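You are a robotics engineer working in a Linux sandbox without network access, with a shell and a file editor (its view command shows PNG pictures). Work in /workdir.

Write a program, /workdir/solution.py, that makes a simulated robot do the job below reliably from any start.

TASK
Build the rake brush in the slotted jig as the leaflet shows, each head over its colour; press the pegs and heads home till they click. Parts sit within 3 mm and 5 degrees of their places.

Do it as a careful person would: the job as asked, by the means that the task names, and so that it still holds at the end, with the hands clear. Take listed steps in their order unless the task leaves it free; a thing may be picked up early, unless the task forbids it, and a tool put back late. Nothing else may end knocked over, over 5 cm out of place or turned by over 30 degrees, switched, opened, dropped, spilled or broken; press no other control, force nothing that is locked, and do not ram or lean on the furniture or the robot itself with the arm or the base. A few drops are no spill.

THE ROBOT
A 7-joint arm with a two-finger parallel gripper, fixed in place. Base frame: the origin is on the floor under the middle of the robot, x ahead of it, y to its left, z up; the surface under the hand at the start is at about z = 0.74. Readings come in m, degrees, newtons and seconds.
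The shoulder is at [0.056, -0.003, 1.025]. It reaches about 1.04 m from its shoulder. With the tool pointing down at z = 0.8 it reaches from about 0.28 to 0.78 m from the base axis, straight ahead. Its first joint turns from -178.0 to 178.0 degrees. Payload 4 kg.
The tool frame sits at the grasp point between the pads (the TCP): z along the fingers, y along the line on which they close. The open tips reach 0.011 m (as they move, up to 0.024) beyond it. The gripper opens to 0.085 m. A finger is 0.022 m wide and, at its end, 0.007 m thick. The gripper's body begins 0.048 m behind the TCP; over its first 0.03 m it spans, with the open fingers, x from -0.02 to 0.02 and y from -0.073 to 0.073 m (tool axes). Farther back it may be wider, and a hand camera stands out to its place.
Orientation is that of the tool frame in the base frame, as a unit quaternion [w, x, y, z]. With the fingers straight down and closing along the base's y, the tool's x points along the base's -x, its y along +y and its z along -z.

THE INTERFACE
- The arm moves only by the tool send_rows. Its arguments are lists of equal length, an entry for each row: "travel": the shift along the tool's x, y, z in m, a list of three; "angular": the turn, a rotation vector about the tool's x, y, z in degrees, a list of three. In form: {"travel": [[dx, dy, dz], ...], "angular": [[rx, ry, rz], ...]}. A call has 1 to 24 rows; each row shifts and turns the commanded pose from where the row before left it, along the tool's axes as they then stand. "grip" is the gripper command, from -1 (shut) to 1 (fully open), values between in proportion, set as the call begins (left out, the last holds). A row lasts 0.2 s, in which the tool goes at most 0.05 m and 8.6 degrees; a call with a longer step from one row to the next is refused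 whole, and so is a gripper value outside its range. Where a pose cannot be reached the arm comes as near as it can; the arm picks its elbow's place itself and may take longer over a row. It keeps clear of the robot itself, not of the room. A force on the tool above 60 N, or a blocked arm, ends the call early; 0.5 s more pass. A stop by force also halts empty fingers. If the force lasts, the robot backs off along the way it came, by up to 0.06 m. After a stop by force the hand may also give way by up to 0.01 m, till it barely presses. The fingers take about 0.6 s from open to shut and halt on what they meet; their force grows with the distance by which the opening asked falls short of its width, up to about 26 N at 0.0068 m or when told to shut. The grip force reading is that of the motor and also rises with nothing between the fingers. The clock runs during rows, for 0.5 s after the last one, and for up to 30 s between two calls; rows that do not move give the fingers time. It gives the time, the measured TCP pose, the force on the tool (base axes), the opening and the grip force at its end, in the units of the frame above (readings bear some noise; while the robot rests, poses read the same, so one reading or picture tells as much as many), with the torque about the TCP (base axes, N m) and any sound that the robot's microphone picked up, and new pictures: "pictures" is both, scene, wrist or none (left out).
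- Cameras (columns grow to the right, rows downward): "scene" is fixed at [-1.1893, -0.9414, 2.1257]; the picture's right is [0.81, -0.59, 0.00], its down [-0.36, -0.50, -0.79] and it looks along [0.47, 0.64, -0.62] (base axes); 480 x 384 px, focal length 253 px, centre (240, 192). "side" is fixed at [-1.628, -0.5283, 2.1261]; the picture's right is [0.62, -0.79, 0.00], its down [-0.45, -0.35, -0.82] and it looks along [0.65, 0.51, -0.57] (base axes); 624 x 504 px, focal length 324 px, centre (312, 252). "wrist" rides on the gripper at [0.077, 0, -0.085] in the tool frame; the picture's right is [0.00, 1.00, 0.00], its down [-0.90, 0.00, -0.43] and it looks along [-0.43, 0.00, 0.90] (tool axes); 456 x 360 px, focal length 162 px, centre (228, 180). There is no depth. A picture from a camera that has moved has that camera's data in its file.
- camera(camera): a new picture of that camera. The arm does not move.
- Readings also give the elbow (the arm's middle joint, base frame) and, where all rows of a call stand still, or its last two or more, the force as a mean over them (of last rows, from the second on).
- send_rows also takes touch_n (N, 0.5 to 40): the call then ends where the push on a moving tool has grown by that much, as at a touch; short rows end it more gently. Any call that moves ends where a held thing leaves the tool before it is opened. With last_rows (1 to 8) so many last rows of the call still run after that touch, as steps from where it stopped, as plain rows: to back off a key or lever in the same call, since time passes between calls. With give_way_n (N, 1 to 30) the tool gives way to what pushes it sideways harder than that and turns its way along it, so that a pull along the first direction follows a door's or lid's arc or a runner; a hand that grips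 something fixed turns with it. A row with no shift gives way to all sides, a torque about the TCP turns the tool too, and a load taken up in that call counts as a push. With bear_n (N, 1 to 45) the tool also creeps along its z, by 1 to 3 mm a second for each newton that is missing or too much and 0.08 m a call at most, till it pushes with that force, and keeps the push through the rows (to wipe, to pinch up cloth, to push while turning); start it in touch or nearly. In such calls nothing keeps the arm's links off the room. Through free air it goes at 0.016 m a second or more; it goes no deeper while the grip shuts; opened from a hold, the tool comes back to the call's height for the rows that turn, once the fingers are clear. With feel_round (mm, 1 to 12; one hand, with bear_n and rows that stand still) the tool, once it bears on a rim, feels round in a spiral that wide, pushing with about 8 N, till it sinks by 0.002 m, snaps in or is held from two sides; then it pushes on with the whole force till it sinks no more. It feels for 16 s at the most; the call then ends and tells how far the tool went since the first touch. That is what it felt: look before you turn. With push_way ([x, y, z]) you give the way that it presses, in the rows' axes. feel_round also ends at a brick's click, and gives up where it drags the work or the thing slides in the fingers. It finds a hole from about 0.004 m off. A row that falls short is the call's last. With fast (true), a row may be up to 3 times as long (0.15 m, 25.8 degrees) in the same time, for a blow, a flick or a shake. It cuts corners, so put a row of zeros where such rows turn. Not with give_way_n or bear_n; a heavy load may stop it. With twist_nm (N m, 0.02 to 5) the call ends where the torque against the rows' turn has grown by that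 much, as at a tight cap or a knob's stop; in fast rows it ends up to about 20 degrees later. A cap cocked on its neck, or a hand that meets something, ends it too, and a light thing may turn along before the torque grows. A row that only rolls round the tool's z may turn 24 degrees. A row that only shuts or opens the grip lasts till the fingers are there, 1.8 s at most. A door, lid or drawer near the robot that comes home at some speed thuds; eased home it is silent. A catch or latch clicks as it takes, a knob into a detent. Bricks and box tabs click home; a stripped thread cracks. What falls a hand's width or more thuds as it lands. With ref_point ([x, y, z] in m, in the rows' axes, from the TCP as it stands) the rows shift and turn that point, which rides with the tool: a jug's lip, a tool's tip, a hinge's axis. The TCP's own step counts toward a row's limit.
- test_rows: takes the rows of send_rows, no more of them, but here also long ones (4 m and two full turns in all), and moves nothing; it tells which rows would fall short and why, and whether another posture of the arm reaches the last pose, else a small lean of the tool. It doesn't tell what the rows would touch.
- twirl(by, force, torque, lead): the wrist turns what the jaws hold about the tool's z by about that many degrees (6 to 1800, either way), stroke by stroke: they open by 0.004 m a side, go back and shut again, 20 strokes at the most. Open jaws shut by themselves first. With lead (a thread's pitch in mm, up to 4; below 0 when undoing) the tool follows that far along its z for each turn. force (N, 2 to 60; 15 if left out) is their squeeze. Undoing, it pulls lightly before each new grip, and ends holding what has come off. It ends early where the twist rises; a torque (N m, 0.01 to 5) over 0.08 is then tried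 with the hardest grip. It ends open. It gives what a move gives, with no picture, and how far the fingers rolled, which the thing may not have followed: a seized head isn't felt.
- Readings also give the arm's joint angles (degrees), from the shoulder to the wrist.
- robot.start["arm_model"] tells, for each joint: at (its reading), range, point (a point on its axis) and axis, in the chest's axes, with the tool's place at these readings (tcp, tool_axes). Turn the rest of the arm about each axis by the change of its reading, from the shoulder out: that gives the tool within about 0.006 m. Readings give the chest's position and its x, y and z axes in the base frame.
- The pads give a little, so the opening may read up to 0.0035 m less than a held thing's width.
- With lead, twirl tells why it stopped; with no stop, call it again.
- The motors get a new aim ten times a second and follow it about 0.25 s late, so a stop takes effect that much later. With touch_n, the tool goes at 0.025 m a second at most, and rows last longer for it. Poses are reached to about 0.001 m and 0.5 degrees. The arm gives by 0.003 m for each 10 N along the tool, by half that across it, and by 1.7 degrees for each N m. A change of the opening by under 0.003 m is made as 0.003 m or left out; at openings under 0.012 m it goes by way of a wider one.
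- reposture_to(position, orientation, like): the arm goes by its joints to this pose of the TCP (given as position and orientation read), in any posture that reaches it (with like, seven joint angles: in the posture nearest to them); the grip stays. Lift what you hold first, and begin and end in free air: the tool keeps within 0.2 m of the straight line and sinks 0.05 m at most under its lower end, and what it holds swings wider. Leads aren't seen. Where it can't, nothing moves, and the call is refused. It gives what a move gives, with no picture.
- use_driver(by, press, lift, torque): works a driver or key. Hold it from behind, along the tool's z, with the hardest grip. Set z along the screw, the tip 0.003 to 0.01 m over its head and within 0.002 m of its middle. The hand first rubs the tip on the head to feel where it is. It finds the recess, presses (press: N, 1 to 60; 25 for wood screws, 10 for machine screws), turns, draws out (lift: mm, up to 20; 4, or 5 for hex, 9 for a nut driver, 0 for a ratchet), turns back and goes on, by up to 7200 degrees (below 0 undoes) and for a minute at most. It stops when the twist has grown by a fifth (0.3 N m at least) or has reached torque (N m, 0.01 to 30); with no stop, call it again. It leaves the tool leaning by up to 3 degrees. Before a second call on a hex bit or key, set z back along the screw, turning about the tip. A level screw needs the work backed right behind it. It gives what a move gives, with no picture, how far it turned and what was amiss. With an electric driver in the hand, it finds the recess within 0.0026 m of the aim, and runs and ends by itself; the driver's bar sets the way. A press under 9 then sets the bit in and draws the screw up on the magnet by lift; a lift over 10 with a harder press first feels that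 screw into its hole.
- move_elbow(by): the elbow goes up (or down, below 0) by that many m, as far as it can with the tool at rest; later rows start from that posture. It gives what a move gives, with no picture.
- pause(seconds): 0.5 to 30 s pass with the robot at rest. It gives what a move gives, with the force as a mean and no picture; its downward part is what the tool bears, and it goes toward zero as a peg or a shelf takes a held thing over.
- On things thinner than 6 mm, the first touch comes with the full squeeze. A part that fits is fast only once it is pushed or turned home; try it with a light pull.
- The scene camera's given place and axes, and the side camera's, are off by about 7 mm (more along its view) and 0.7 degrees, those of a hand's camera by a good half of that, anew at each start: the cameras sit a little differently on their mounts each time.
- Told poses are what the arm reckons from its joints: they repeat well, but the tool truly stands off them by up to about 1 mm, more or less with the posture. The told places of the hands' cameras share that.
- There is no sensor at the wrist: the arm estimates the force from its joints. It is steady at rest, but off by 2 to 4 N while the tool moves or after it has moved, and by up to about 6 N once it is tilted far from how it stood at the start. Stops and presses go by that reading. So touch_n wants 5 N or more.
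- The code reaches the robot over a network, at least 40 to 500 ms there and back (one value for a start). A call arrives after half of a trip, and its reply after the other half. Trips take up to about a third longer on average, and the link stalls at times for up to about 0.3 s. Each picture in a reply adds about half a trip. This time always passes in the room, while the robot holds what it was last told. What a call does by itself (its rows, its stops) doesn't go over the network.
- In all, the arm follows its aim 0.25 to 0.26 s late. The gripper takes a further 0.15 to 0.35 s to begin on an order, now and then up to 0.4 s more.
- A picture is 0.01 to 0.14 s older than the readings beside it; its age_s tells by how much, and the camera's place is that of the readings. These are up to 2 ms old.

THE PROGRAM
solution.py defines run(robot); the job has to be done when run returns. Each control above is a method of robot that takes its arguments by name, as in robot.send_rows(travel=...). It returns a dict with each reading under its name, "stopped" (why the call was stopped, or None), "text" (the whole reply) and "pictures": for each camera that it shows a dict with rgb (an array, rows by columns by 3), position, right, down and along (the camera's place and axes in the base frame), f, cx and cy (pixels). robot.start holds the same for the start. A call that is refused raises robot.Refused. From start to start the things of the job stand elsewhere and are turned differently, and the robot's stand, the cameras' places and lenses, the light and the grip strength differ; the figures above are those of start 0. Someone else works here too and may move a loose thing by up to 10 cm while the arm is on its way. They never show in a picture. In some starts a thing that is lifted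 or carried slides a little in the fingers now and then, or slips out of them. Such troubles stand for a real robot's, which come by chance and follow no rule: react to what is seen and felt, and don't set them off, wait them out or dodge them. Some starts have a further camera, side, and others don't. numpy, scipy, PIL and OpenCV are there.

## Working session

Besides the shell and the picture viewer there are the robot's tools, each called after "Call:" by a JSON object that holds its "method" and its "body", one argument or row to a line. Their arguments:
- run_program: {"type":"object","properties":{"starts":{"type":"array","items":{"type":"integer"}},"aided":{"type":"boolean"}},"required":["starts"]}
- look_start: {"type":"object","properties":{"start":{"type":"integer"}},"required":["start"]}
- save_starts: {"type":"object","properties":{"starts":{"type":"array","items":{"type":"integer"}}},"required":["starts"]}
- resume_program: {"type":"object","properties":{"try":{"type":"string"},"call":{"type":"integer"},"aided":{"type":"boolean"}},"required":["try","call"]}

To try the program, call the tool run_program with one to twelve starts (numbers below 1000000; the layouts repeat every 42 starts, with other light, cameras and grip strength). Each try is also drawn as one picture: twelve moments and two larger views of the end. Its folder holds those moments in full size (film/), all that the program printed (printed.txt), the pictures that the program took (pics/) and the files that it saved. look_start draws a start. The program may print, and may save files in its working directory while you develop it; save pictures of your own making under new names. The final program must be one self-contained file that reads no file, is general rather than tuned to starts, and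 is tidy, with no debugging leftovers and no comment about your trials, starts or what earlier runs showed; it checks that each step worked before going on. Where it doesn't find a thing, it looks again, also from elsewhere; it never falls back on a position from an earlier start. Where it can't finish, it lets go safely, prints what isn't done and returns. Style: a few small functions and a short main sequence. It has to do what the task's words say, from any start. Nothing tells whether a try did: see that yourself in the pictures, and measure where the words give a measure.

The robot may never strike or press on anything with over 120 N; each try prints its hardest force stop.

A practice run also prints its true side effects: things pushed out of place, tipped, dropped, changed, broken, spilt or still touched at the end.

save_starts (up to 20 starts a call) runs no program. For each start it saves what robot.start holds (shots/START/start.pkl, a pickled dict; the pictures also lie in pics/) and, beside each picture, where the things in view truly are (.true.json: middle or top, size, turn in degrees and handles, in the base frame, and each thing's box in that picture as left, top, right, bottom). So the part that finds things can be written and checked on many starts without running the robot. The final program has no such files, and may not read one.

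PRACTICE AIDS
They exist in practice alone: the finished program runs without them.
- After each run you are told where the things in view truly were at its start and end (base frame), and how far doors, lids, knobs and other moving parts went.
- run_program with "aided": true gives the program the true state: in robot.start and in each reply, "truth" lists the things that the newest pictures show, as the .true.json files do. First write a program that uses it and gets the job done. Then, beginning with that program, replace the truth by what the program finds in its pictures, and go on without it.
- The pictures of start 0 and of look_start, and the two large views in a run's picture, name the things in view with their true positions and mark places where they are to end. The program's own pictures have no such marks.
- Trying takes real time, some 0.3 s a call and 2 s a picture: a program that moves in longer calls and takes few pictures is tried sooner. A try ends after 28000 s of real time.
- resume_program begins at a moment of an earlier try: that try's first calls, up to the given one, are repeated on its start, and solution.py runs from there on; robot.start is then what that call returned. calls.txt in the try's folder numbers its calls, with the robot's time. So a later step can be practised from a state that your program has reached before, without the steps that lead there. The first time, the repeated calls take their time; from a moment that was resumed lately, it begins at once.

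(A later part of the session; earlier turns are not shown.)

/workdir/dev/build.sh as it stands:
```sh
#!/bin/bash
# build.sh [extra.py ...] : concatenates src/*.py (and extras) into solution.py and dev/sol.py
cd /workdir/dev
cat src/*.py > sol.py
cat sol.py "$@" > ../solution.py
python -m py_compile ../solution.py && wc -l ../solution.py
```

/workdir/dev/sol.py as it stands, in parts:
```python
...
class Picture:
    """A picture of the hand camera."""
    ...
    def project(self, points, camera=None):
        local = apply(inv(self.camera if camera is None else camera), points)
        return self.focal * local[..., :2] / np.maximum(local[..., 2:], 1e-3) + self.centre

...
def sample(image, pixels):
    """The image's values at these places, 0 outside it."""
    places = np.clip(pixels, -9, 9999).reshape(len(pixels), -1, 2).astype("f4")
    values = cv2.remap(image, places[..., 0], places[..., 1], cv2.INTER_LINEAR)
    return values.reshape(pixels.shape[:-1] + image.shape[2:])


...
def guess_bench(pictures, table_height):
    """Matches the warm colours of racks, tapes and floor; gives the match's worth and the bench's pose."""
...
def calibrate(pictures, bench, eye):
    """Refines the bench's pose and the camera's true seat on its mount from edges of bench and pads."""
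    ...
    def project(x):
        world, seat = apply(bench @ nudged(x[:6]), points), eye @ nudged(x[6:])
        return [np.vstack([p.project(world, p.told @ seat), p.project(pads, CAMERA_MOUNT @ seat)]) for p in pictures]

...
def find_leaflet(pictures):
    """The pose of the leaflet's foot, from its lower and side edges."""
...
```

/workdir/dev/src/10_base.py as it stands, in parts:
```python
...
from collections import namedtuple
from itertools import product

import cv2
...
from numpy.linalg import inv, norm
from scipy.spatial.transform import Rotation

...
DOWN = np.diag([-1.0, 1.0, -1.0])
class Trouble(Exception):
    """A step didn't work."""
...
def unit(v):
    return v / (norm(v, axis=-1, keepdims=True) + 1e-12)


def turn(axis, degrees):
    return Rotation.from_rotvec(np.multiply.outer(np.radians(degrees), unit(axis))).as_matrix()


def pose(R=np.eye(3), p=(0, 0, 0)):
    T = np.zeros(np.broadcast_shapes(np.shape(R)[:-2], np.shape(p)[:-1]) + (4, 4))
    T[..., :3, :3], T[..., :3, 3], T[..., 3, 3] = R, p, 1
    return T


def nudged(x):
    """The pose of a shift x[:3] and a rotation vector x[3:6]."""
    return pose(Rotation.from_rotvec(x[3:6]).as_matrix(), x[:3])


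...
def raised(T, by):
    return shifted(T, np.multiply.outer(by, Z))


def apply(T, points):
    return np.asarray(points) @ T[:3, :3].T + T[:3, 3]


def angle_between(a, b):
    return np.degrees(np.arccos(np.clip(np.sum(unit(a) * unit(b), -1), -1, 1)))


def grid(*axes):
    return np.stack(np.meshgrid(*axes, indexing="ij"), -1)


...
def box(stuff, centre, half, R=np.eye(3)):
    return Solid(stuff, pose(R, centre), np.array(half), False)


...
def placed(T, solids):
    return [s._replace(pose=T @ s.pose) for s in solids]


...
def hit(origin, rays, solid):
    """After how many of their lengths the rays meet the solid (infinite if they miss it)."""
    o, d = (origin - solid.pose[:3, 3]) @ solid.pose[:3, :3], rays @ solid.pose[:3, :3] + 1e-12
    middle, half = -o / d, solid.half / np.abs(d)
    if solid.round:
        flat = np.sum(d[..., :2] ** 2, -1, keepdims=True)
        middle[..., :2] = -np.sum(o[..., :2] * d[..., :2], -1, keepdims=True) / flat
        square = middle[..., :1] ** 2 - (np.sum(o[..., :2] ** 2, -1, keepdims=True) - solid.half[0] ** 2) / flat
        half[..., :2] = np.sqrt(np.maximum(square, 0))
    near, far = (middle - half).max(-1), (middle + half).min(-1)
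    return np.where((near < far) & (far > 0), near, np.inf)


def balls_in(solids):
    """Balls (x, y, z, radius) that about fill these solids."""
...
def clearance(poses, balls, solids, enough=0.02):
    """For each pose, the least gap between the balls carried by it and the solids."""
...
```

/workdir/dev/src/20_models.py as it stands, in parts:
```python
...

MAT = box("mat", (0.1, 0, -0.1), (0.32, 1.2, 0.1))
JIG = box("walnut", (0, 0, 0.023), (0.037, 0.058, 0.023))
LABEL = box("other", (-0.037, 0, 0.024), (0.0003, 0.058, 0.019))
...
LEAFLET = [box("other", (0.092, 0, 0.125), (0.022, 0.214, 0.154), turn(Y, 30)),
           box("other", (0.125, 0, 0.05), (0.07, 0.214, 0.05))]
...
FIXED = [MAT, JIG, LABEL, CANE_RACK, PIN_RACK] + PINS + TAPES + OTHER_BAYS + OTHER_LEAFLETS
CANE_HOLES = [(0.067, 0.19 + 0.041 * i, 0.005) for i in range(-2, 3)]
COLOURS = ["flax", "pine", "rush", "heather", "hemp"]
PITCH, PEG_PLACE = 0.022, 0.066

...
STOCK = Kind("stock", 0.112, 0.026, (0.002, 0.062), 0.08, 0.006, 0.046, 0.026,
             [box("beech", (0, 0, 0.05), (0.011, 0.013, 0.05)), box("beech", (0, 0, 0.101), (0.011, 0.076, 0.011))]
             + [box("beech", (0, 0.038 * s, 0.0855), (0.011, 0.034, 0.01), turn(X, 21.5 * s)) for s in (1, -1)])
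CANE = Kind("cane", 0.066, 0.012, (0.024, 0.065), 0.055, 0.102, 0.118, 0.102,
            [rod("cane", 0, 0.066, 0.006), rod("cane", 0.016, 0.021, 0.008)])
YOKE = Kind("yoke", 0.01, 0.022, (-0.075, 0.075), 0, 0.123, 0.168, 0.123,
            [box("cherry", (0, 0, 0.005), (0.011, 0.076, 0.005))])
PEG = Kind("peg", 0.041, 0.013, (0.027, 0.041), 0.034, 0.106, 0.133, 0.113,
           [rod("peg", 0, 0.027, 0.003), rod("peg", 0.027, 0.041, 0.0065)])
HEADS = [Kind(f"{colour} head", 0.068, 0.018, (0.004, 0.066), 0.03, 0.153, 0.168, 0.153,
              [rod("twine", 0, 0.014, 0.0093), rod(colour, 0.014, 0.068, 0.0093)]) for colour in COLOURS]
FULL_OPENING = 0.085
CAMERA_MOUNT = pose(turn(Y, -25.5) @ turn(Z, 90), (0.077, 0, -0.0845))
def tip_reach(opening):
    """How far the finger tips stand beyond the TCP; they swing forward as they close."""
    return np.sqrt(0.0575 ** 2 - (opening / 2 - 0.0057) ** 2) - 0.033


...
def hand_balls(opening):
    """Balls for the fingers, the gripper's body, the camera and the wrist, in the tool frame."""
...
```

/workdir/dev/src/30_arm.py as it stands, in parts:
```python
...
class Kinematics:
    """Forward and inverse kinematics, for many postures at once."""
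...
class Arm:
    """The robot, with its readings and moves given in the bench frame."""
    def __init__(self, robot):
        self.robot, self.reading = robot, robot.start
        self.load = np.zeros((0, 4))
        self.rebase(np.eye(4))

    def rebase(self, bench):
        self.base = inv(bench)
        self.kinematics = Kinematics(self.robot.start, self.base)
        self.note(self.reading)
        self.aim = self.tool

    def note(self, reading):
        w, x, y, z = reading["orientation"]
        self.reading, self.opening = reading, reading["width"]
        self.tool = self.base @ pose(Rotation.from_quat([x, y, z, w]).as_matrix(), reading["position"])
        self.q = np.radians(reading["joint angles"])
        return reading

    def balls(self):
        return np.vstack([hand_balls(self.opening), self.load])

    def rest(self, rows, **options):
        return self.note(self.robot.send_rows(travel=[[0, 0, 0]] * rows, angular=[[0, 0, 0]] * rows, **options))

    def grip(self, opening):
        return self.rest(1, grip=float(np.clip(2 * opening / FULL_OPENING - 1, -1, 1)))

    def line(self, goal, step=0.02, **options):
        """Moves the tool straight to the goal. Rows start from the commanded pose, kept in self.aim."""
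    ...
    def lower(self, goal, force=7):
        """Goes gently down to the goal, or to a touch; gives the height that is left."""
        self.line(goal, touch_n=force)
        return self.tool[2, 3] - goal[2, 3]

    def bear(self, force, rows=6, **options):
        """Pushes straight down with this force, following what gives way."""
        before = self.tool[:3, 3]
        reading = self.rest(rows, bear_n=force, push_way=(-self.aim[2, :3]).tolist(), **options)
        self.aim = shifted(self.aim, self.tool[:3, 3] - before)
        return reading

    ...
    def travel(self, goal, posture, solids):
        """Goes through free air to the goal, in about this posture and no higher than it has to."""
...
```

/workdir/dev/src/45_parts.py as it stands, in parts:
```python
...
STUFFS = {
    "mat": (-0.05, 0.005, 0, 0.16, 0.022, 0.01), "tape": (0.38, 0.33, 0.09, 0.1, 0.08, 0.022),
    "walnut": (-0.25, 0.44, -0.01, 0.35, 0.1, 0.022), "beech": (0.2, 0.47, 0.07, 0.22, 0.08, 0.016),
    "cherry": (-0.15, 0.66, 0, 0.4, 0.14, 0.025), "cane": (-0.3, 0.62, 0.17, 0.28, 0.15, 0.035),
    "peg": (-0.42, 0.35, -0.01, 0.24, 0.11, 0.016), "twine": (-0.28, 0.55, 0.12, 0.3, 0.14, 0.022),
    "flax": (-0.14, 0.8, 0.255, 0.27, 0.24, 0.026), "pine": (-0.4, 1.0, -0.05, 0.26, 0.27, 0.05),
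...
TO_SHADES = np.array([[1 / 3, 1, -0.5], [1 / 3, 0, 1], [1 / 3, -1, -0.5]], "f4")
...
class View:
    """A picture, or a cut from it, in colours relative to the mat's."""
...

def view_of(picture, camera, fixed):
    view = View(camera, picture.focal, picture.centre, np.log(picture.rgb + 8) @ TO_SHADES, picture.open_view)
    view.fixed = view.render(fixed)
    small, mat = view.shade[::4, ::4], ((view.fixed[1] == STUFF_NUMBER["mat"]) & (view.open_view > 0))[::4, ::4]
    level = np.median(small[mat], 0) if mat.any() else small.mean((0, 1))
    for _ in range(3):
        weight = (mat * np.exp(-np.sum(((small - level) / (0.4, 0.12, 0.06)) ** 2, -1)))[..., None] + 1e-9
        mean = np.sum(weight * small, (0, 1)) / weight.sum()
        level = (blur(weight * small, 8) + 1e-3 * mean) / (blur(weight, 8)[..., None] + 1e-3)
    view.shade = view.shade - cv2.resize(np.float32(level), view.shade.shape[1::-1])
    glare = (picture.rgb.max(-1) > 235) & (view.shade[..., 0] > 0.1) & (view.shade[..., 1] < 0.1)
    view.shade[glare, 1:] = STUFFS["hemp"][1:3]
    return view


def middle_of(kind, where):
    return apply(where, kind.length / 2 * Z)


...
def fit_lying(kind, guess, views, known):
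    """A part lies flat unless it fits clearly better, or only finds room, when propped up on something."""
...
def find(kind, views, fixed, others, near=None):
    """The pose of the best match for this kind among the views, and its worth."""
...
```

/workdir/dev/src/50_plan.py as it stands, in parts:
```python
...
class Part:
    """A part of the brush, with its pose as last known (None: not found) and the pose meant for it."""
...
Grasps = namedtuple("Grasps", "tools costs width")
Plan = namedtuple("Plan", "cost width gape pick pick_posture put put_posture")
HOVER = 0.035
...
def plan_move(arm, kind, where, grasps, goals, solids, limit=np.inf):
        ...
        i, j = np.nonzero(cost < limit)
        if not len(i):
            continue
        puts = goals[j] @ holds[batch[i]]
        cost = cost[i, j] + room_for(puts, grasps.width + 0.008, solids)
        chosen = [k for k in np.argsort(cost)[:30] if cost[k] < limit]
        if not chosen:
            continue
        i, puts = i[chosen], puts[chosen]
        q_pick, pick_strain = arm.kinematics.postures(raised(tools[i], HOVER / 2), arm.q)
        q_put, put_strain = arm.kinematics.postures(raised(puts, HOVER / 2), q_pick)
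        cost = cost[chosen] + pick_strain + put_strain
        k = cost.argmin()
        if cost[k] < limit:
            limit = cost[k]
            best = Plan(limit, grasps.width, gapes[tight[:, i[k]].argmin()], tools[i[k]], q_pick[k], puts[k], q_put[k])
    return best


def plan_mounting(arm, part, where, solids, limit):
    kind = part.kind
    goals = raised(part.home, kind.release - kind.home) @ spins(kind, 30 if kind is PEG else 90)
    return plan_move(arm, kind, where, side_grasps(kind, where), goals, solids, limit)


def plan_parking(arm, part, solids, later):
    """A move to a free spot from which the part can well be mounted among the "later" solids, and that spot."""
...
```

View /workdir/view/m.png

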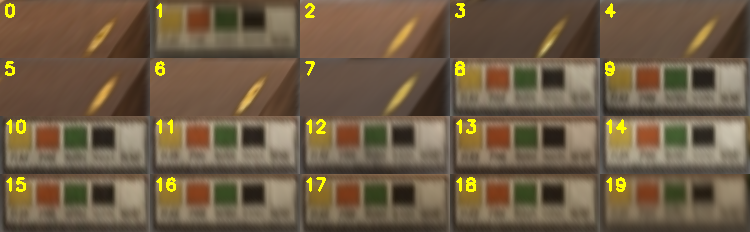

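```bash
cd /workdir/dev; python - <<'E'
import re
s=open('src/50_plan.py').read()
s=s.replace('Plan = namedtuple("Plan", "cost width gape pick pick_posture put put_posture")','Plan = namedtuple("Plan", "cost width gape pick pick_posture goal put_posture")')
s=s.replace('''        i, puts = i[chosen], puts[chosen]
''','''        i, j, puts = i[chosen], j[chosen], puts[chosen]
''')
s=s.replace("tools[i[k]], q_pick[k], puts[k], q_put[k])","tools[i[k]], q_pick[k], goals[j[k]], q_put[k])")
open('src/50_plan.py','w').write(s)
s=open('src/10_base.py').read()
s=s.replace("from itertools import product\n","").replace("from scipy.spatial","from scipy.optimize import linear_sum_assignment\nfrom scipy.spatial")
open('src/10_base.py','w').write(s)
s=open('src/30_arm.py').read()
s=s.replace("        self.load = np.zeros((0, 4))\n","        self.load, self.clicks = [], 0\n")
s=s.replace('''        self.base = inv(bench)
        self.kinematics = Kinematics(self.robot.start, self.base)
        self.note(self.reading)
''','''        self.base = inv(bench)
        self.kinematics = Kinematics(self.robot.start, self.base)
        self.note({**self.reading, "heard": None})
''')
s=s.replace('''        self.q = np.radians(reading["joint angles"])
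''','''        self.q = np.radians(reading["joint angles"])
        self.clicks += "snap" in str(reading.get("heard"))
''')
s=s.replace("np.vstack([hand_balls(self.opening), self.load])","np.vstack([hand_balls(self.opening), balls_in(self.load)])")
open('src/30_arm.py','w').write(s)
E
cat > src/55_look.py <<'E'


# ---------------------------------------------------------------- looking

class Bench:
    """The robot at its bench, with what is known of the things there."""

    def __init__(self, robot):
        self.arm, self.eye = Arm(robot), np.eye(4)
        self.fixed, self.parts = [], []

    def others(self, but=None):
        return [solid for part in self.parts if part is not but for solid in part.solids()]

    def solids(self, but=None):
        return self.fixed + self.others(but)

    def picture(self):
        picture = Picture(self.arm.rest(1, pictures="wrist")["pictures"]["wrist"], self.arm.opening)
        picture.camera = self.arm.base @ picture.told @ self.eye
        return picture

    def views(self, pictures):
        return [view_of(picture, self.fixed) for picture in pictures]

    def go(self, goals, costs):
        """Travels to the cheapest of these tool poses that has room and is within reach."""
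        costs = costs + np.where(clearance(goals, self.arm.balls(), self.solids()) > 0.015, 0, np.inf)
        order = np.argsort(costs)[:np.isfinite(costs).sum()]
        for batch in (order[:24], order[24:120]):
            if len(batch):
                postures, strain = self.arm.kinematics.postures(goals[batch], self.arm.q)
                best = np.argmin(costs[batch] + strain)
                if np.isfinite(strain[best]):
                    return self.arm.travel(goals[batch[best]], postures[best], self.solids())
        raise Trouble("no pose within reach for a look")

    def look(self, target, away, lean=0 * Z, roll=None, at=None):
        """A picture of the target from about so far away; the hand leans by the rotation vector "lean" (degrees)."""
        slant, side, spin, farther = grid((0, 12, 25), range(0, 360, 60), range(0, 360, 30), (1, 1.25, 1.6)).reshape(-1, 4).T
        R = turn(lean, norm(lean)) @ turn(Z, side) @ turn(Y, slant) @ turn(Z, spin - side) @ DOWN
        cameras = target - (away * farther)[:, None] * R[:, :, 2]
        costs = slant / 15 + 2 * farther + np.where((slant == 0) & (side > 0), np.inf, 0)
        if roll is not None:
            costs += 2 - 2 * np.cos(np.radians(spin - roll))
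        if at is not None:
            costs += 3 * np.any([hit(target, cameras - target, solid) < 1 for solid in self.solids(at)], 0)
        self.go(pose(R, cameras - R @ CAMERA_MOUNT[:3, 3]), costs)
        return self.picture()


def find_bench(bench):
    """Looks over the table from high up till racks, tapes and jig stand out."""
    arm = bench.arm
    bench.fixed = [box("other", (0.8, 0, TABLE_HEIGHT), (0.6, 1.5, 0.15))]
    pictures = [bench.picture()]
    for heading in (0, 45, -45, 85, -85):
        bench.go(pose(turn(Z, heading)) @ pose(turn(Y, -20) @ turn(Z, [180]) @ DOWN, (0.6, 0, TABLE_HEIGHT + 0.38)), 0)
        pictures.append(bench.picture())
        worth, place = guess_bench(pictures, TABLE_HEIGHT)
        if worth > 0.5:
            return place
    raise Trouble("the jig wasn't found")


def scan(bench):
    """Pictures of the whole mat."""
    loose = box("other", (0, 0, 0.04), (0.25, 0.45, 0.04))
    spots = [(-0.04, y, 0) for y in (0.27, 0.09, -0.09, -0.27)] + [(0.13, y, 0) for y in (-0.27, -0.09, 0.09, 0.27)]
    bench.fixed.append(loose)
    try:
        return [bench.look(np.array(spot), 0.27, -15 * Y, roll=180) for spot in spots]
    finally:
        bench.fixed.pop()


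def measure_bench(bench, place):
    """Fixes the bench frame, the camera's seat and the leaflet's place; gives the pictures taken for it."""
    bench.arm.rebase(place)
    bench.fixed = FIXED + [solid._replace(half=solid.half + (0.02, 0.11, 0)) for solid in placed(pose(p=(0.1, 0, 0)), LEAFLET)]
    pictures = scan(bench)
    pictures += [bench.look(0.046 * Z, 0.18, 8 * side * X, roll=180 + 90 * side) for side in (1, -1)]
    pictures.append(bench.look(LABEL.pose[:3, 3], 0.21, -30 * Y, roll=90))
    place, bench.eye, share = calibrate(pictures, place, bench.eye)
    if share < 0.5:
        raise Trouble("the jig's place couldn't be measured")
    bench.arm.rebase(place)
    for picture in pictures:
        picture.camera = bench.arm.base @ picture.told @ bench.eye
    bench.fixed = FIXED + placed(find_leaflet(pictures), LEAFLET)
    return pictures


def read_label(pictures):
    """The kinds of head that the coloured squares on the jig ask for, from right to left."""
    spots = grid([-0.037], np.linspace(-0.005, 0.005, 5), np.linspace(0.025, 0.035, 5)).reshape(-1, 3) + np.outer(ROW, Y)[:, None]
    wanted = np.array([STUFFS[colour][:3] for colour in COLOURS])
    for picture in sorted(pictures, key=lambda p: angle_between(p.camera[:3, 3] - LABEL.pose[:3, 3], -X)):
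        shades = np.median(np.log(sample(picture.rgb, picture.project(spots)) + 8) @ TO_SHADES, 1)
        misfit = norm((shades - shades.mean(0))[:, None] - (wanted - wanted.mean(0)), axis=2)
        squares, heads = linear_sum_assignment(misfit ** 2)
        if misfit[squares, heads].max() < 0.4:
            return [HEADS[i] for i in heads]
    raise Trouble("the colours on the jig couldn't be read")


def find_parts(bench, pictures):
    """Finds all the parts that lie about, the larger and gaudier ones first."""
    views = bench.views(pictures)
    loose = [part for part in bench.parts if not part.mounted and part.kind is not CANE]
    for part in sorted(loose, key=lambda part: (part.kind is PEG, part.kind not in HEADS)):
        where, worth = find(part.kind, views, bench.fixed, bench.others(part))
        part.pose = where if worth > 0.1 else None


def look_closely(bench, part):
    """Two pictures of a lying part, from either side of its length."""
    middle = middle_of(part.kind, part.pose)
    length = unit(part.pose[:3, 1 if part.kind in (STOCK, YOKE) else 2] * (1, 1, 0))
    return bench.views([bench.look(middle, 0.16, side * 18 * length, at=part) for side in (1, -1)])


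def locate(bench, part):
    """Measures where a part lies now; searches near by, then all over, if it isn't where it was."""
    kind = part.kind
    for attempt in range(4):
        if part.pose is None:
            part.pose, _ = find(kind, bench.views(scan(bench)), bench.fixed, bench.others(part))
        views = look_closely(bench, part)
        where, worth = fit_lying(kind, part.pose, views, bench.solids(part))
        if worth < 0.45:
            where, worth = max((where, worth), find(kind, views, bench.fixed, bench.others(part), middle_of(kind, where)),
                               key=lambda fit: fit[1])
        moved = norm(middle_of(kind, where) - middle_of(kind, part.pose))
        part.pose = where if worth > 0.25 else None
        if worth > 0.25 and moved < 0.03:
            return
    raise Trouble(f"the {kind.name} wasn't found")
E
cat > src/60_steps.py <<'E'


# ---------------------------------------------------------------- handling the parts

def pick(bench, part, plan):
    """Takes the part as planned and lifts it; gives its pose in the tool frame."""
    arm = bench.arm
    arm.grip(plan.gape)
    arm.travel(raised(plan.pick, HOVER), plan.pick_posture, bench.solids())
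    if arm.lower(plan.pick) > 0.003:
        raise Trouble(f"something is in the way at the {part.kind.name}")
    arm.grip(0)
    if abs(arm.opening + 0.0015 - plan.width) > 0.0035:
        raise Trouble(f"the fingers missed the {part.kind.name}")
    off = inv(arm.tool) @ plan.pick
    hold = nudged([off[0, 3], 0, off[2, 3], 0, off[0, 2], 0]) @ inv(plan.pick) @ part.pose
    arm.load = placed(hold, part.kind.solids)
    arm.line(raised(arm.aim, HOVER))
    return hold


def let_go(arm, opening):
    """Eases the push, opens the fingers and draws them back."""
    arm.line(arm.tool)
    arm.load = []
    arm.grip(min(opening, FULL_OPENING))
    arm.line(arm.aim @ pose(p=-0.04 * Z))


def park(bench, part, plan):
    """Lays the part down where the plan has it."""
    arm = bench.arm
    put = plan.goal @ inv(pick(bench, part, plan))
    arm.travel(raised(put, HOVER), plan.put_posture, bench.solids(part))
    arm.lower(put)
    let_go(arm, plan.width + 0.008)
    part.pose = plan.goal


def push(arm, floor, most):
    """Presses down in small steps till a click, till the TCP is at the floor's height or the force at its most."""
    clicks, idle = arm.clicks, arm.reading["contact_force"][2]
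    while arm.clicks == clicks and arm.tool[2, 3] > floor and arm.aim[2, 3] > floor - 0.025:
        if arm.line(raised(arm.aim, -0.002), step=0.001)["contact_force"][2] - idle > most:
            break
    return arm.clicks > clicks


def insert(bench, part, plan):
    """Brings the part over its place and lowers it in; tells whether it clicked."""
    arm, kind = bench.arm, part.kind
    put = plan.goal @ inv(pick(bench, part, plan))
    depth, clicks = kind.entry - kind.release, arm.clicks
    arm.travel(raised(put, depth + 0.015), plan.put_posture, bench.solids(part))
    arm.line(raised(put, depth + 0.005))
    left = arm.lower(raised(put, -0.002))
    if left > depth - 0.003:
        arm.bear(10)
        if arm.tool[2, 3] - put[2, 3] > depth - 0.004:
            arm.bear(10, 2, feel_round=5)
        arm.line(arm.tool)
        arm.lower(raised(arm.aim, put[2, 3] - 0.002 - arm.aim[2, 3]))
    if kind is not STOCK:
        push(arm, put[2, 3] - 0.003 * (kind is not PEG), 28 if kind in HEADS else 10)
    left = arm.tool[2, 3] - put[2, 3]
    if left > depth - 0.008:
        raise Trouble(f"the {kind.name} didn't go in")
    let_go(arm, plan.width + 0.008)
    part.pose, part.mounted = part.home, True
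    return arm.clicks > clicks


def press_home(bench, part):
    """Presses on the part's top with the shut finger tips till it clicks."""
    arm = bench.arm
    top = apply(part.home, (part.kind.length + tip_reach(0)) * Z)
    spin, slant = grid((90, 270), (0, 15, -15, 30, -30)).reshape(-1, 2).T
    R = turn(Y, slant) @ turn(Z, spin) @ DOWN
    arm.grip(0.012)
    bench.go(pose(R, top + 0.05 * Z), np.abs(slant) / 10)
    arm.grip(0)
    arm.lower(pose(arm.aim[:3, :3], top), 6)
    clicked = push(arm, top[2] - 0.002, 30)
    arm.line(raised(arm.tool, 0.04))
    return clicked


def mount(bench, part):
    arm = bench.arm
    for attempt in range(4):
        arm.line(raised(arm.aim, 0.03))
        arm.grip(FULL_OPENING)
        if part.kind is not CANE:
            locate(bench, part)
        plan = plan_mounting(arm, part, part.pose, bench.solids(part), 7 + 2 * attempt)
        if plan:
            clicked = insert(bench, part, plan)
            if part.kind in (PEG, *HEADS) and not clicked and not press_home(bench, part):
                raise Trouble(f"the {part.kind.name} didn't click")
            return
        parking = plan_parking(arm, part, bench.solids(part), [])
        if parking:
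            park(bench, part, parking[0])
    raise Trouble(f"no grasp for the {part.kind.name}")


def run(robot):
    bench = Bench(robot)
    pictures = measure_bench(bench, find_bench(bench))
    bench.parts = ([Part(STOCK, 0)] + [Part(CANE, y) for y in ROW] + [Part(YOKE, 0)]
                   + [Part(PEG, y) for y in (-PEG_PLACE, PEG_PLACE)]
                   + [Part(kind, y) for kind, y in zip(read_label(pictures), ROW)])
    for part, hole in zip(bench.parts[1:6], CANE_HOLES):
        part.pose = pose(p=hole)
    find_parts(bench, pictures)
    for part in bench.parts:
        mount(bench, part)
E
python - <<'E'
s=open('/workdir/dev/src/20_models.py').read()
s=s.replace("PITCH, PEG_PLACE = 0.022, 0.066","ROW, PEG_PLACE = 0.022 * np.arange(-2, 3), 0.066")
s=s.replace('MAT = box("mat"','TABLE_HEIGHT = 0.74\nMAT = box("mat"')
open('/workdir/dev/src/20_models.py','w').write(s)
s=open('/workdir/dev/src/45_parts.py').read()
s=s.replace("def view_of(picture, camera, fixed):\n    view = View(camera,","def view_of(picture, fixed):\n    view = View(picture.camera,")
open('/workdir/dev/src/45_parts.py','w').write(s)
s=open('/workdir/dev/src/10_base.py').read()
s=s.replace("o, d = (origin - solid.pose[:3, 3]) @ solid.pose[:3, :3], rays","o, d = (origin - solid.pose[:3, 3]) @ solid.pose[:3, :3], rays")
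open('/workdir/dev/src/10_base.py','w').write(s)
E
cat > debug.py <<'E'

# ======== DEBUG HOOKS (practice only)
import pickle, time, traceback
LOG=open('log.txt','w'); TRUTH={'all':[], 'last':[]}; DUMP=[]
def log(*a):
    print(*a,file=LOG,flush=True)
def mm(v,d=1): return np.round(np.array(v)*1000,d).tolist()
def tname(kind): return {'stock':'brush stock','cane':'short cane','yoke':'brush yoke','peg':'locking peg'}.get(kind.name) or kind.name.replace(' head',' brush head')
def truth_err(arm,kind,where):
    L=[t for t in TRUTH['last'] if t['name']==tname(kind)]
    if not L or where is None: return 'no truth'
    m=middle_of(kind,where); t=min(L,key=lambda t:norm(apply(arm.base,t['centre'])-m))
    return 'true-est %s tilt %.0f/%.0f'%(mm(apply(arm.base,t['centre'])-m),t['tilt'],angle_between(where[:3,2],Z))
class Spy:
    def __init__(s,robot): s.r=robot; s.start=robot.start; s.Refused=robot.Refused; s.n=0; s.arm=None
    def __getattr__(s,name):
        def call(**k):
            try: r=getattr(s.r,name)(**k)
            except s.Refused as e: log('   REFUSED',name,str(e)[:150]); raise
            s.n+=1
            if r.get('truth'): TRUTH['last']=r['truth']
            base=s.arm.base if s.arm else np.eye(4)
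            o={a:b for a,b in k.items() if a not in('travel','angular','position','orientation','like','push_way','pictures')}
            extra={a:r[a] for a in r if a not in s.start and not a.startswith(('joints allow','mean','truth')) and r[a]}
            if 'position' in r: log('   #%d t%.0f'%(s.n,r['time']),name[:4],o or '',mm(apply(base,r['position'])),'w%.1f'%(r['width']*1000),np.round(base[:3,:3]@r['contact_force'],1).tolist(),(r['stopped'] or '')[:70],extra or '')
            return r
        return call
def hook(name,before=None,after=None):
    f=globals()[name]
    def g(*a,**k):
        if before: before(*a,**k)
        t0=time.process_time()
        try: r=f(*a,**k)
        except Trouble as e: log('!!',name,e); raise
        if after: after(r,time.process_time()-t0,*a,**k)
        return r
    globals()[name]=g
_B=Bench.__init__
def _init(self,robot):
    global BENCH
    _B(self,robot); robot.arm=self.arm; BENCH=self
Bench.__init__=_init
_P=Bench.picture
def _pic(self):
    p=_P(self); r=self.arm.reading
    DUMP.append(dict(n=self.arm.robot.n,shot=r['pictures']['wrist'],opening=self.arm.opening,base=self.arm.base,eye=self.eye,tool=self.arm.tool,truth=r.get('truth'),load=self.arm.load,fixed=list(self.fixed),parts=[(x.kind.name,x.pose,x.mounted) for x in self.parts]))
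    return p
Bench.picture=_pic
def peek(tag,kind,where):
    if BENCH.arm.robot.start.get('truth') is not None:
        r=BENCH.arm.robot.r.camera(camera='wrist'); BENCH.arm.robot.n+=1; TRUTH['last']=r['truth']; log('  ',tag,kind.name,truth_err(BENCH.arm,kind,where))
hook('guess_bench',after=lambda r,t,*a:log('guess',round(r[0],2),mm(r[1][:3,3]),'%.1fs'%t))
hook('calibrate',after=lambda r,t,*a:log('calib',round(r[2],2),mm(r[0][:3,3]),'yaw %.2f'%np.degrees(np.arctan2(r[0][1,0],r[0][0,0])),mm(r[1][:3,3]),'%.1fs'%t))
hook('find_leaflet',after=lambda r,t,*a:log('leaflet',mm(r[:3,3])))
hook('read_label',after=lambda r,t,*a:log('label',[k.name for k in r]))
hook('find',after=lambda r,t,kind,*a:log('  find',kind.name,round(r[1],2),mm(middle_of(kind,r[0]),0),'%.1fs'%t))
hook('locate',after=lambda r,t,b,p:log('  located',p.kind.name,mm(middle_of(p.kind,p.pose),0),truth_err(b.arm,p.kind,p.pose),'%.1fs'%t))
hook('fit_lying',after=lambda r,t,kind,*a:log('    fit',kind.name,round(r[1],2),mm(middle_of(kind,r[0]),0)))
hook('mount',before=lambda b,p:log('== mount',p.kind.name),after=lambda r,t,b,p:peek('mounted',p.kind,p.home))
hook('pick',before=lambda b,p,pl:log('  pick cost %.1f w%.0f'%(pl.cost,pl.width*1000),mm(pl.pick[:3,3],0),'z',pl.pick[:3,2].round(2),'goal',mm(pl.goal[:3,3],0),'put z',(pl.goal@inv(p.pose)@pl.pick)[:3,2].round(2)),after=lambda r,t,b,p,pl:peek('held',p.kind,b.arm.tool@r))
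hook('park',before=lambda b,p,pl:(log('  PARK',p.kind.name),EVENTS.append('park '+p.kind.name)))
hook('press_home',before=lambda b,p:log('  press',p.kind.name))
hook('plan_parking',after=lambda r,t,*a:log('  plan_parking',bool(r),'%.1fs'%t))
EVENTS=[]
_run=run
def run(robot):
    spy=Spy(robot)
    try: _run(spy)
    except Exception as e: log(traceback.format_exc()); print('EXC',repr(e)[:200])
    print('calls',spy.n,'t %.0f'%BENCH.arm.reading['time'],'mounted',sum(p.mounted for p in BENCH.parts),'clicks',BENCH.arm.clicks,EVENTS)
    pickle.dump(dict(dump=DUMP,start={k:v for k,v in robot.start.items() if k not in('pictures',)}),open('dump.pkl','wb'))
E
./build.sh debug.py; df -h /workdir | tail -1
```

```text
1190 ../solution.py
/dev/vda        252G  1.9G   80G   3% /
```

Call:
{"method": "run_program", "body": {
  "starts": [6],
  "aided": true
}}

```text
start 6: the program crashed; ended at 548 s after 349 calls; force stops 0; side effects: rake peg1 is still touched; picture: runs/015_start6/film.png
truly, at the start (base frame, m): brush stock middle [0.461, 0.12, 0.751], turned -90.0 degrees; brush yoke middle [0.494, -0.059, 0.745], turned 84.0 degrees; short cane middle [0.637, 0.222, 0.778], turned -90.0 degrees; short cane middle [0.637, 0.181, 0.778], turned -90.0 degrees; short cane middle [0.637, 0.14, 0.778], turned -90.0 degrees; short cane middle [0.637, 0.099, 0.778], turned -90.0 degrees; short cane middle [0.637, 0.058, 0.778], turned -90.0 degrees; flax brush head middle [0.509, -0.332, 0.749], turned 43.0 degrees; pine brush head middle [0.526, -0.383, 0.749], turned 123.0 degrees; rush brush head middle [0.505, -0.221, 0.749], turned -105.0 degrees; heather brush head middle [0.548, 0.05, 0.749], turned 103.0 degrees; hemp brush head middle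 [0.406, -0.204, 0.749], turned 99.0 degrees; locking peg middle [0.391, 0.012, 0.746], turned -48.0 degrees; locking peg middle [0.406, -0.1, 0.746], turned -64.0 degrees; madder ink bottle middle [0.46, -0.44, 0.775], turned -95.0 degrees; woad ink bottle middle [0.46, -0.515, 0.775], turned -84.0 degrees
truly, at the end (base frame, m): brush stock middle [0.57, -0.05, 0.802], turned -90.0 degrees; brush yoke middle [0.571, -0.049, 0.868], turned 90.0 degrees; heather brush head middle [0.548, 0.05, 0.749], turned 103.0 degrees; hemp brush head middle [0.571, -0.093, 0.928], turned 88.0 degrees; rake brush leaflet middle [0.778, 0.031, 0.873], turned -86.0 degrees; twine bridle middle [0.46, 0.335, 0.749], turned -90.0 degrees; new tuft middle [0.56, 0.38, 0.777], turned -90.0 degrees; brass collar middle [0.46, 0.41, 0.751], turned -90.0 degrees; clamp ring middle [0.46, 0.49, 0.744], turned -90.0 degrees
EXC Trouble('something is in the way at the heather head')
calls 346 t 548 mounted 10 clicks 3 ['park peg', 'park heather head']
Traceback (most recent call last):
  File "solution.py", line 1190, in run
    pickle.dump(dict(dump=DUMP,start={k:v for k,v in robot.start.items() if k not in('pictures',)}),open('dump.pkl','wb'))
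    ~~~~~~~~~~~^^^^^^^^^^^^^^^^^^^^^^^^^^^^^^^^^^^^^^^^^^^^^^^^^^^^^^^^^^^^^^^^^^^^^^^^^^^^^^^^^^^^^^^^^^^^^^^^^^^^^^^^^^^
_pickle.PicklingError: Can't pickle <class '<run_path>.Solid'>: import of module '<run_path>' failed
```

```bash
cd /workdir/runs/015_start6; grep -v '^   #' log.txt | cut -c1-200; tail -32 log.txt | cut -c1-170 | head -20
```

```text
guess 0.61 [570.0, -48.0, 740.0] 2.3s
calib 0.94 [569.7, -49.5, 739.4] yaw 0.09 [0.8, -1.5, 2.9] 0.3s
leaflet [111.0, 72.0, 0.0]
label ['hemp head', 'heather head', 'rush head', 'pine head', 'flax head']
    fit hemp head 0.69 [-165.0, -153.0, 9.0]
  find hemp head 0.69 [-165.0, -153.0, 9.0] 1.8s
    fit heather head 0.66 [-22.0, 98.0, 9.0]
  find heather head 0.66 [-22.0, 98.0, 9.0] 1.3s
    fit rush head 0.64 [-66.0, -172.0, 9.0]
  find rush head 0.64 [-66.0, -172.0, 9.0] 1.3s
    fit pine head 0.62 [-46.0, -332.0, 9.0]
  find pine head 0.62 [-46.0, -332.0, 9.0] 1.3s
    fit flax head 0.57 [-61.0, -282.0, 9.0]
  find flax head 0.57 [-61.0, -282.0, 9.0] 1.4s
    fit stock 0.84 [-109.0, 170.0, 11.0]
  find stock 0.84 [-109.0, 170.0, 11.0] 1.0s
    fit yoke 0.61 [-76.0, -10.0, 5.0]
  find yoke 0.61 [-76.0, -10.0, 5.0] 0.9s
    fit peg 0.77 [-164.0, -50.0, 6.0]
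  find peg 0.77 [-164.0, -50.0, 6.0] 0.9s
    fit peg 0.69 [-179.0, 62.0, 6.0]
  find peg 0.69 [-179.0, 62.0, 6.0] 0.9s
== mount stock
    fit stock 0.89 [-109.0, 170.0, 11.0]
  located stock [-109.0, 170.0, 11.0] true-est [0.4, -0.4, 0.6] tilt 90/90 0.9s
  pick cost 5.9 w26 [-117.0, 170.0, 26.0] z [-0.79 -0.   -0.61] goal [0.0, 0.0, 26.0] put z [ 0.61 -0.   -0.79]
   held stock true-est [0.9, -0.2, 1.0] tilt 90/90
   mounted stock true-est [0.3, -0.5, 0.6] tilt 0/0
== mount cane
  pick cost 0.5 w12 [67.0, 108.0, 74.0] z [ 0.  0. -1.] goal [0.0, -44.0, 102.0] put z [ 0.  0. -1.]
   held cane true-est [0.8, -0.5, 1.1] tilt 0/0
   mounted cane true-est [0.2, 0.5, 0.6] tilt 0/0
== mount cane
  pick cost 0.2 w12 [67.0, 149.0, 74.0] z [ 0.  0. -1.] goal [0.0, -22.0, 102.0] put z [ 0.  0. -1.]
   held cane true-est [0.2, 0.2, 0.7] tilt 0/0
   mounted cane true-est [0.3, -0.5, 0.6] tilt 0/0
== mount cane
  pick cost 0.2 w12 [67.0, 190.0, 74.0] z [ 0.  0. -1.] goal [0.0, 0.0, 102.0] put z [ 0.  0. -1.]
   held cane true-est [-0.2, -0.8, 0.4] tilt 0/0
   mounted cane true-est [1.3, -0.5, 0.6] tilt 0/0
== mount cane
  pick cost 0.2 w12 [67.0, 231.0, 74.0] z [ 0.  0. -1.] goal [0.0, 22.0, 102.0] put z [ 0.  0. -1.]
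   held cane true-est [-0.2, -0.4, 0.1] tilt 0/0
   mounted cane true-est [0.3, -0.5, 0.6] tilt 0/0
== mount cane
  pick cost 0.2 w12 [67.0, 272.0, 74.0] z [ 0.  0. -1.] goal [0.0, 44.0, 102.0] put z [ 0.  0. -1.]
   held cane true-est [0.5, 0.4, 1.1] tilt 0/0
   mounted cane true-est [0.4, -0.5, 0.6] tilt 0/0
== mount yoke
    fit yoke 0.63 [-76.0, -10.0, 5.0]
  located yoke [-76.0, -10.0, 5.0] true-est [0.0, 0.2, 0.6] tilt 0/0 0.9s
  pick cost 2.9 w22 [-80.0, -52.0, 28.0] z [ 0.05  0.5  -0.87] goal [0.0, 0.0, 123.0] put z [ 0.    0.5  -0.87]
   held yoke true-est [0.3, 0.0, 1.0] tilt 0/0
   mounted yoke true-est [0.3, 0.5, 0.6] tilt 0/0
== mount peg
    fit peg 0.73 [-164.0, -50.0, 6.0]
  located peg [-164.0, -50.0, 6.0] true-est [0.6, -0.2, 0.1] tilt 90/90 0.8s
  pick cost 4.4 w13 [-178.0, -23.0, 25.0] z [ 0.34 -0.71 -0.61] goal [0.0, -66.0, 113.0] put z [ 0.3   0.53 -0.79]
   held peg true-est [0.8, -0.2, 0.9] tilt 90/90
   REFUSED reposture_to it found no way there; nothing moved
   REFUSED reposture_to it found no way there; nothing moved
   REFUSED reposture_to it found no way there; nothing moved
  press peg
   mounted peg true-est [0.2, 0.5, 0.1] tilt 1/0
== mount peg
    fit peg 0.72 [-180.0, 62.0, 6.0]
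  located peg [-180.0, 62.0, 6.0] true-est [0.9, -0.6, 0.1] tilt 90/90 0.6s
  plan_parking True 0.9s
  PARK peg
  pick cost 1.2 w13 [-187.0, 71.0, 28.0] z [-0.17  0.19 -0.97] goal [-120.0, -21.0, 7.0] put z [ 0.    0.26 -0.97]
   held peg true-est [0.4, -0.5, 1.0] tilt 90/90
    fit peg 0.7 [-117.0, -1.0, 7.0]
  located peg [-117.0, -1.0, 7.0] true-est [0.9, -0.6, -0.4] tilt 90/90 1.1s
  pick cost 2.4 w13 [-117.0, 29.0, 25.0] z [ 0.   -0.79 -0.61] goal [0.0, 66.0, 113.0] put z [ 0.    0.61 -0.79]
   held peg true-est [-0.9, -1.6, 1.3] tilt 89/90
  press peg
   mounted peg true-est [0.4, -0.5, 0.1] tilt 1/0
== mount hemp head
    fit hemp head 0.66 [-165.0, -153.0, 9.0]
  located hemp head [-165.0, -153.0, 9.0] true-est [0.6, -1.5, 0.3] tilt 90/90 1.5s
  pick cost 2.2 w18 [-162.0, -164.0, 28.0] z [-0.12  0.7  -0.71] goal [0.0, -44.0, 153.0] put z [-0.   -0.71 -0.71]
   held hemp head true-est [0.4, -1.2, 0.4] tilt 90/90
   mounted hemp head true-est [0.2, 0.5, 1.6] tilt 1/0
== mount heather head
    fit heather head 0.62 [-22.0, 98.0, 9.0]
  located heather head [-22.0, 98.0, 9.0] true-est [0.2, 1.7, 0.3] tilt 90/90 1.8s
  plan_parking True 5.4s
  PARK heather head
  pick cost 2.4 w18 [-24.0, 107.0, 32.0] z [ 0.03 -0.13 -0.99] goal [-154.0, 0.0, 10.0] put z [ 0.13 -0.26 -0.96]
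!! pick something is in the way at the heather head
!! park something is in the way at the heather head
!! mount something is in the way at the heather head
Traceback (most recent call last):
  File "solution.py", line 1187, in run
    try: _run(spy)
         ~~~~^^^^^
  File "solution.py", line 1119, in run
    mount(bench, part)
    ~~~~~^^^^^^^^^^^^^
  File "solution.py", line 1152, in g
    try: r=f(*a,**k)
           ~^^^^^^^^
  File "solution.py", line 1105, in mount
    park(bench, part, parking[0])
    ~~~~^^^^^^^^^^^^^^^^^^^^^^^^^
  File "solution.py", line 1152, in g
    try: r=f(*a,**k)
           ~^^^^^^^^
  File "solution.py", line 1035, in park
    put = plan.goal @ inv(pick(bench, part, plan))
                          ~~~~^^^^^^^^^^^^^^^^^^^
  File "solution.py", line 1152, in g
    try: r=f(*a,**k)
           ~^^^^^^^^
  File "solution.py", line 1013, in pick
    raise Trouble(f"something is in the way at the {part.kind.name}")
<run_path>.Trouble: something is in the way at the heather head

   #344 t545 repo  [-23.8, 106.4, 96.5] w34.5 [0.6, 0.7, 0.6]  
   #345 t546 repo  [-23.2, 106.7, 66.4] w34.5 [1.4, 0.6, 0.8]  
   #346 t548 send {'touch_n': 7} [-22.1, 108.2, 56.0] w34.5 [1.3, 0.8, -0.0] stopped in row 2: the force on the tool changed by as much as was aske {'stopped in row 2': "
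!! pick something is in the way at the heather head
!! park something is in the way at the heather head
!! mount something is in the way at the heather head
Traceback (most recent call last):
  File "solution.py", line 1187, in run
    try: _run(spy)
         ~~~~^^^^^
  File "solution.py", line 1119, in run
    mount(bench, part)
    ~~~~~^^^^^^^^^^^^^
  File "solution.py", line 1152, in g
    try: r=f(*a,**k)
           ~^^^^^^^^
  File "solution.py", line 1105, in mount
    park(bench, part, parking[0])
    ~~~~^^^^^^^^^^^^^^^^^^^^^^^^^
  File "solution.py", line 1152, in g
```

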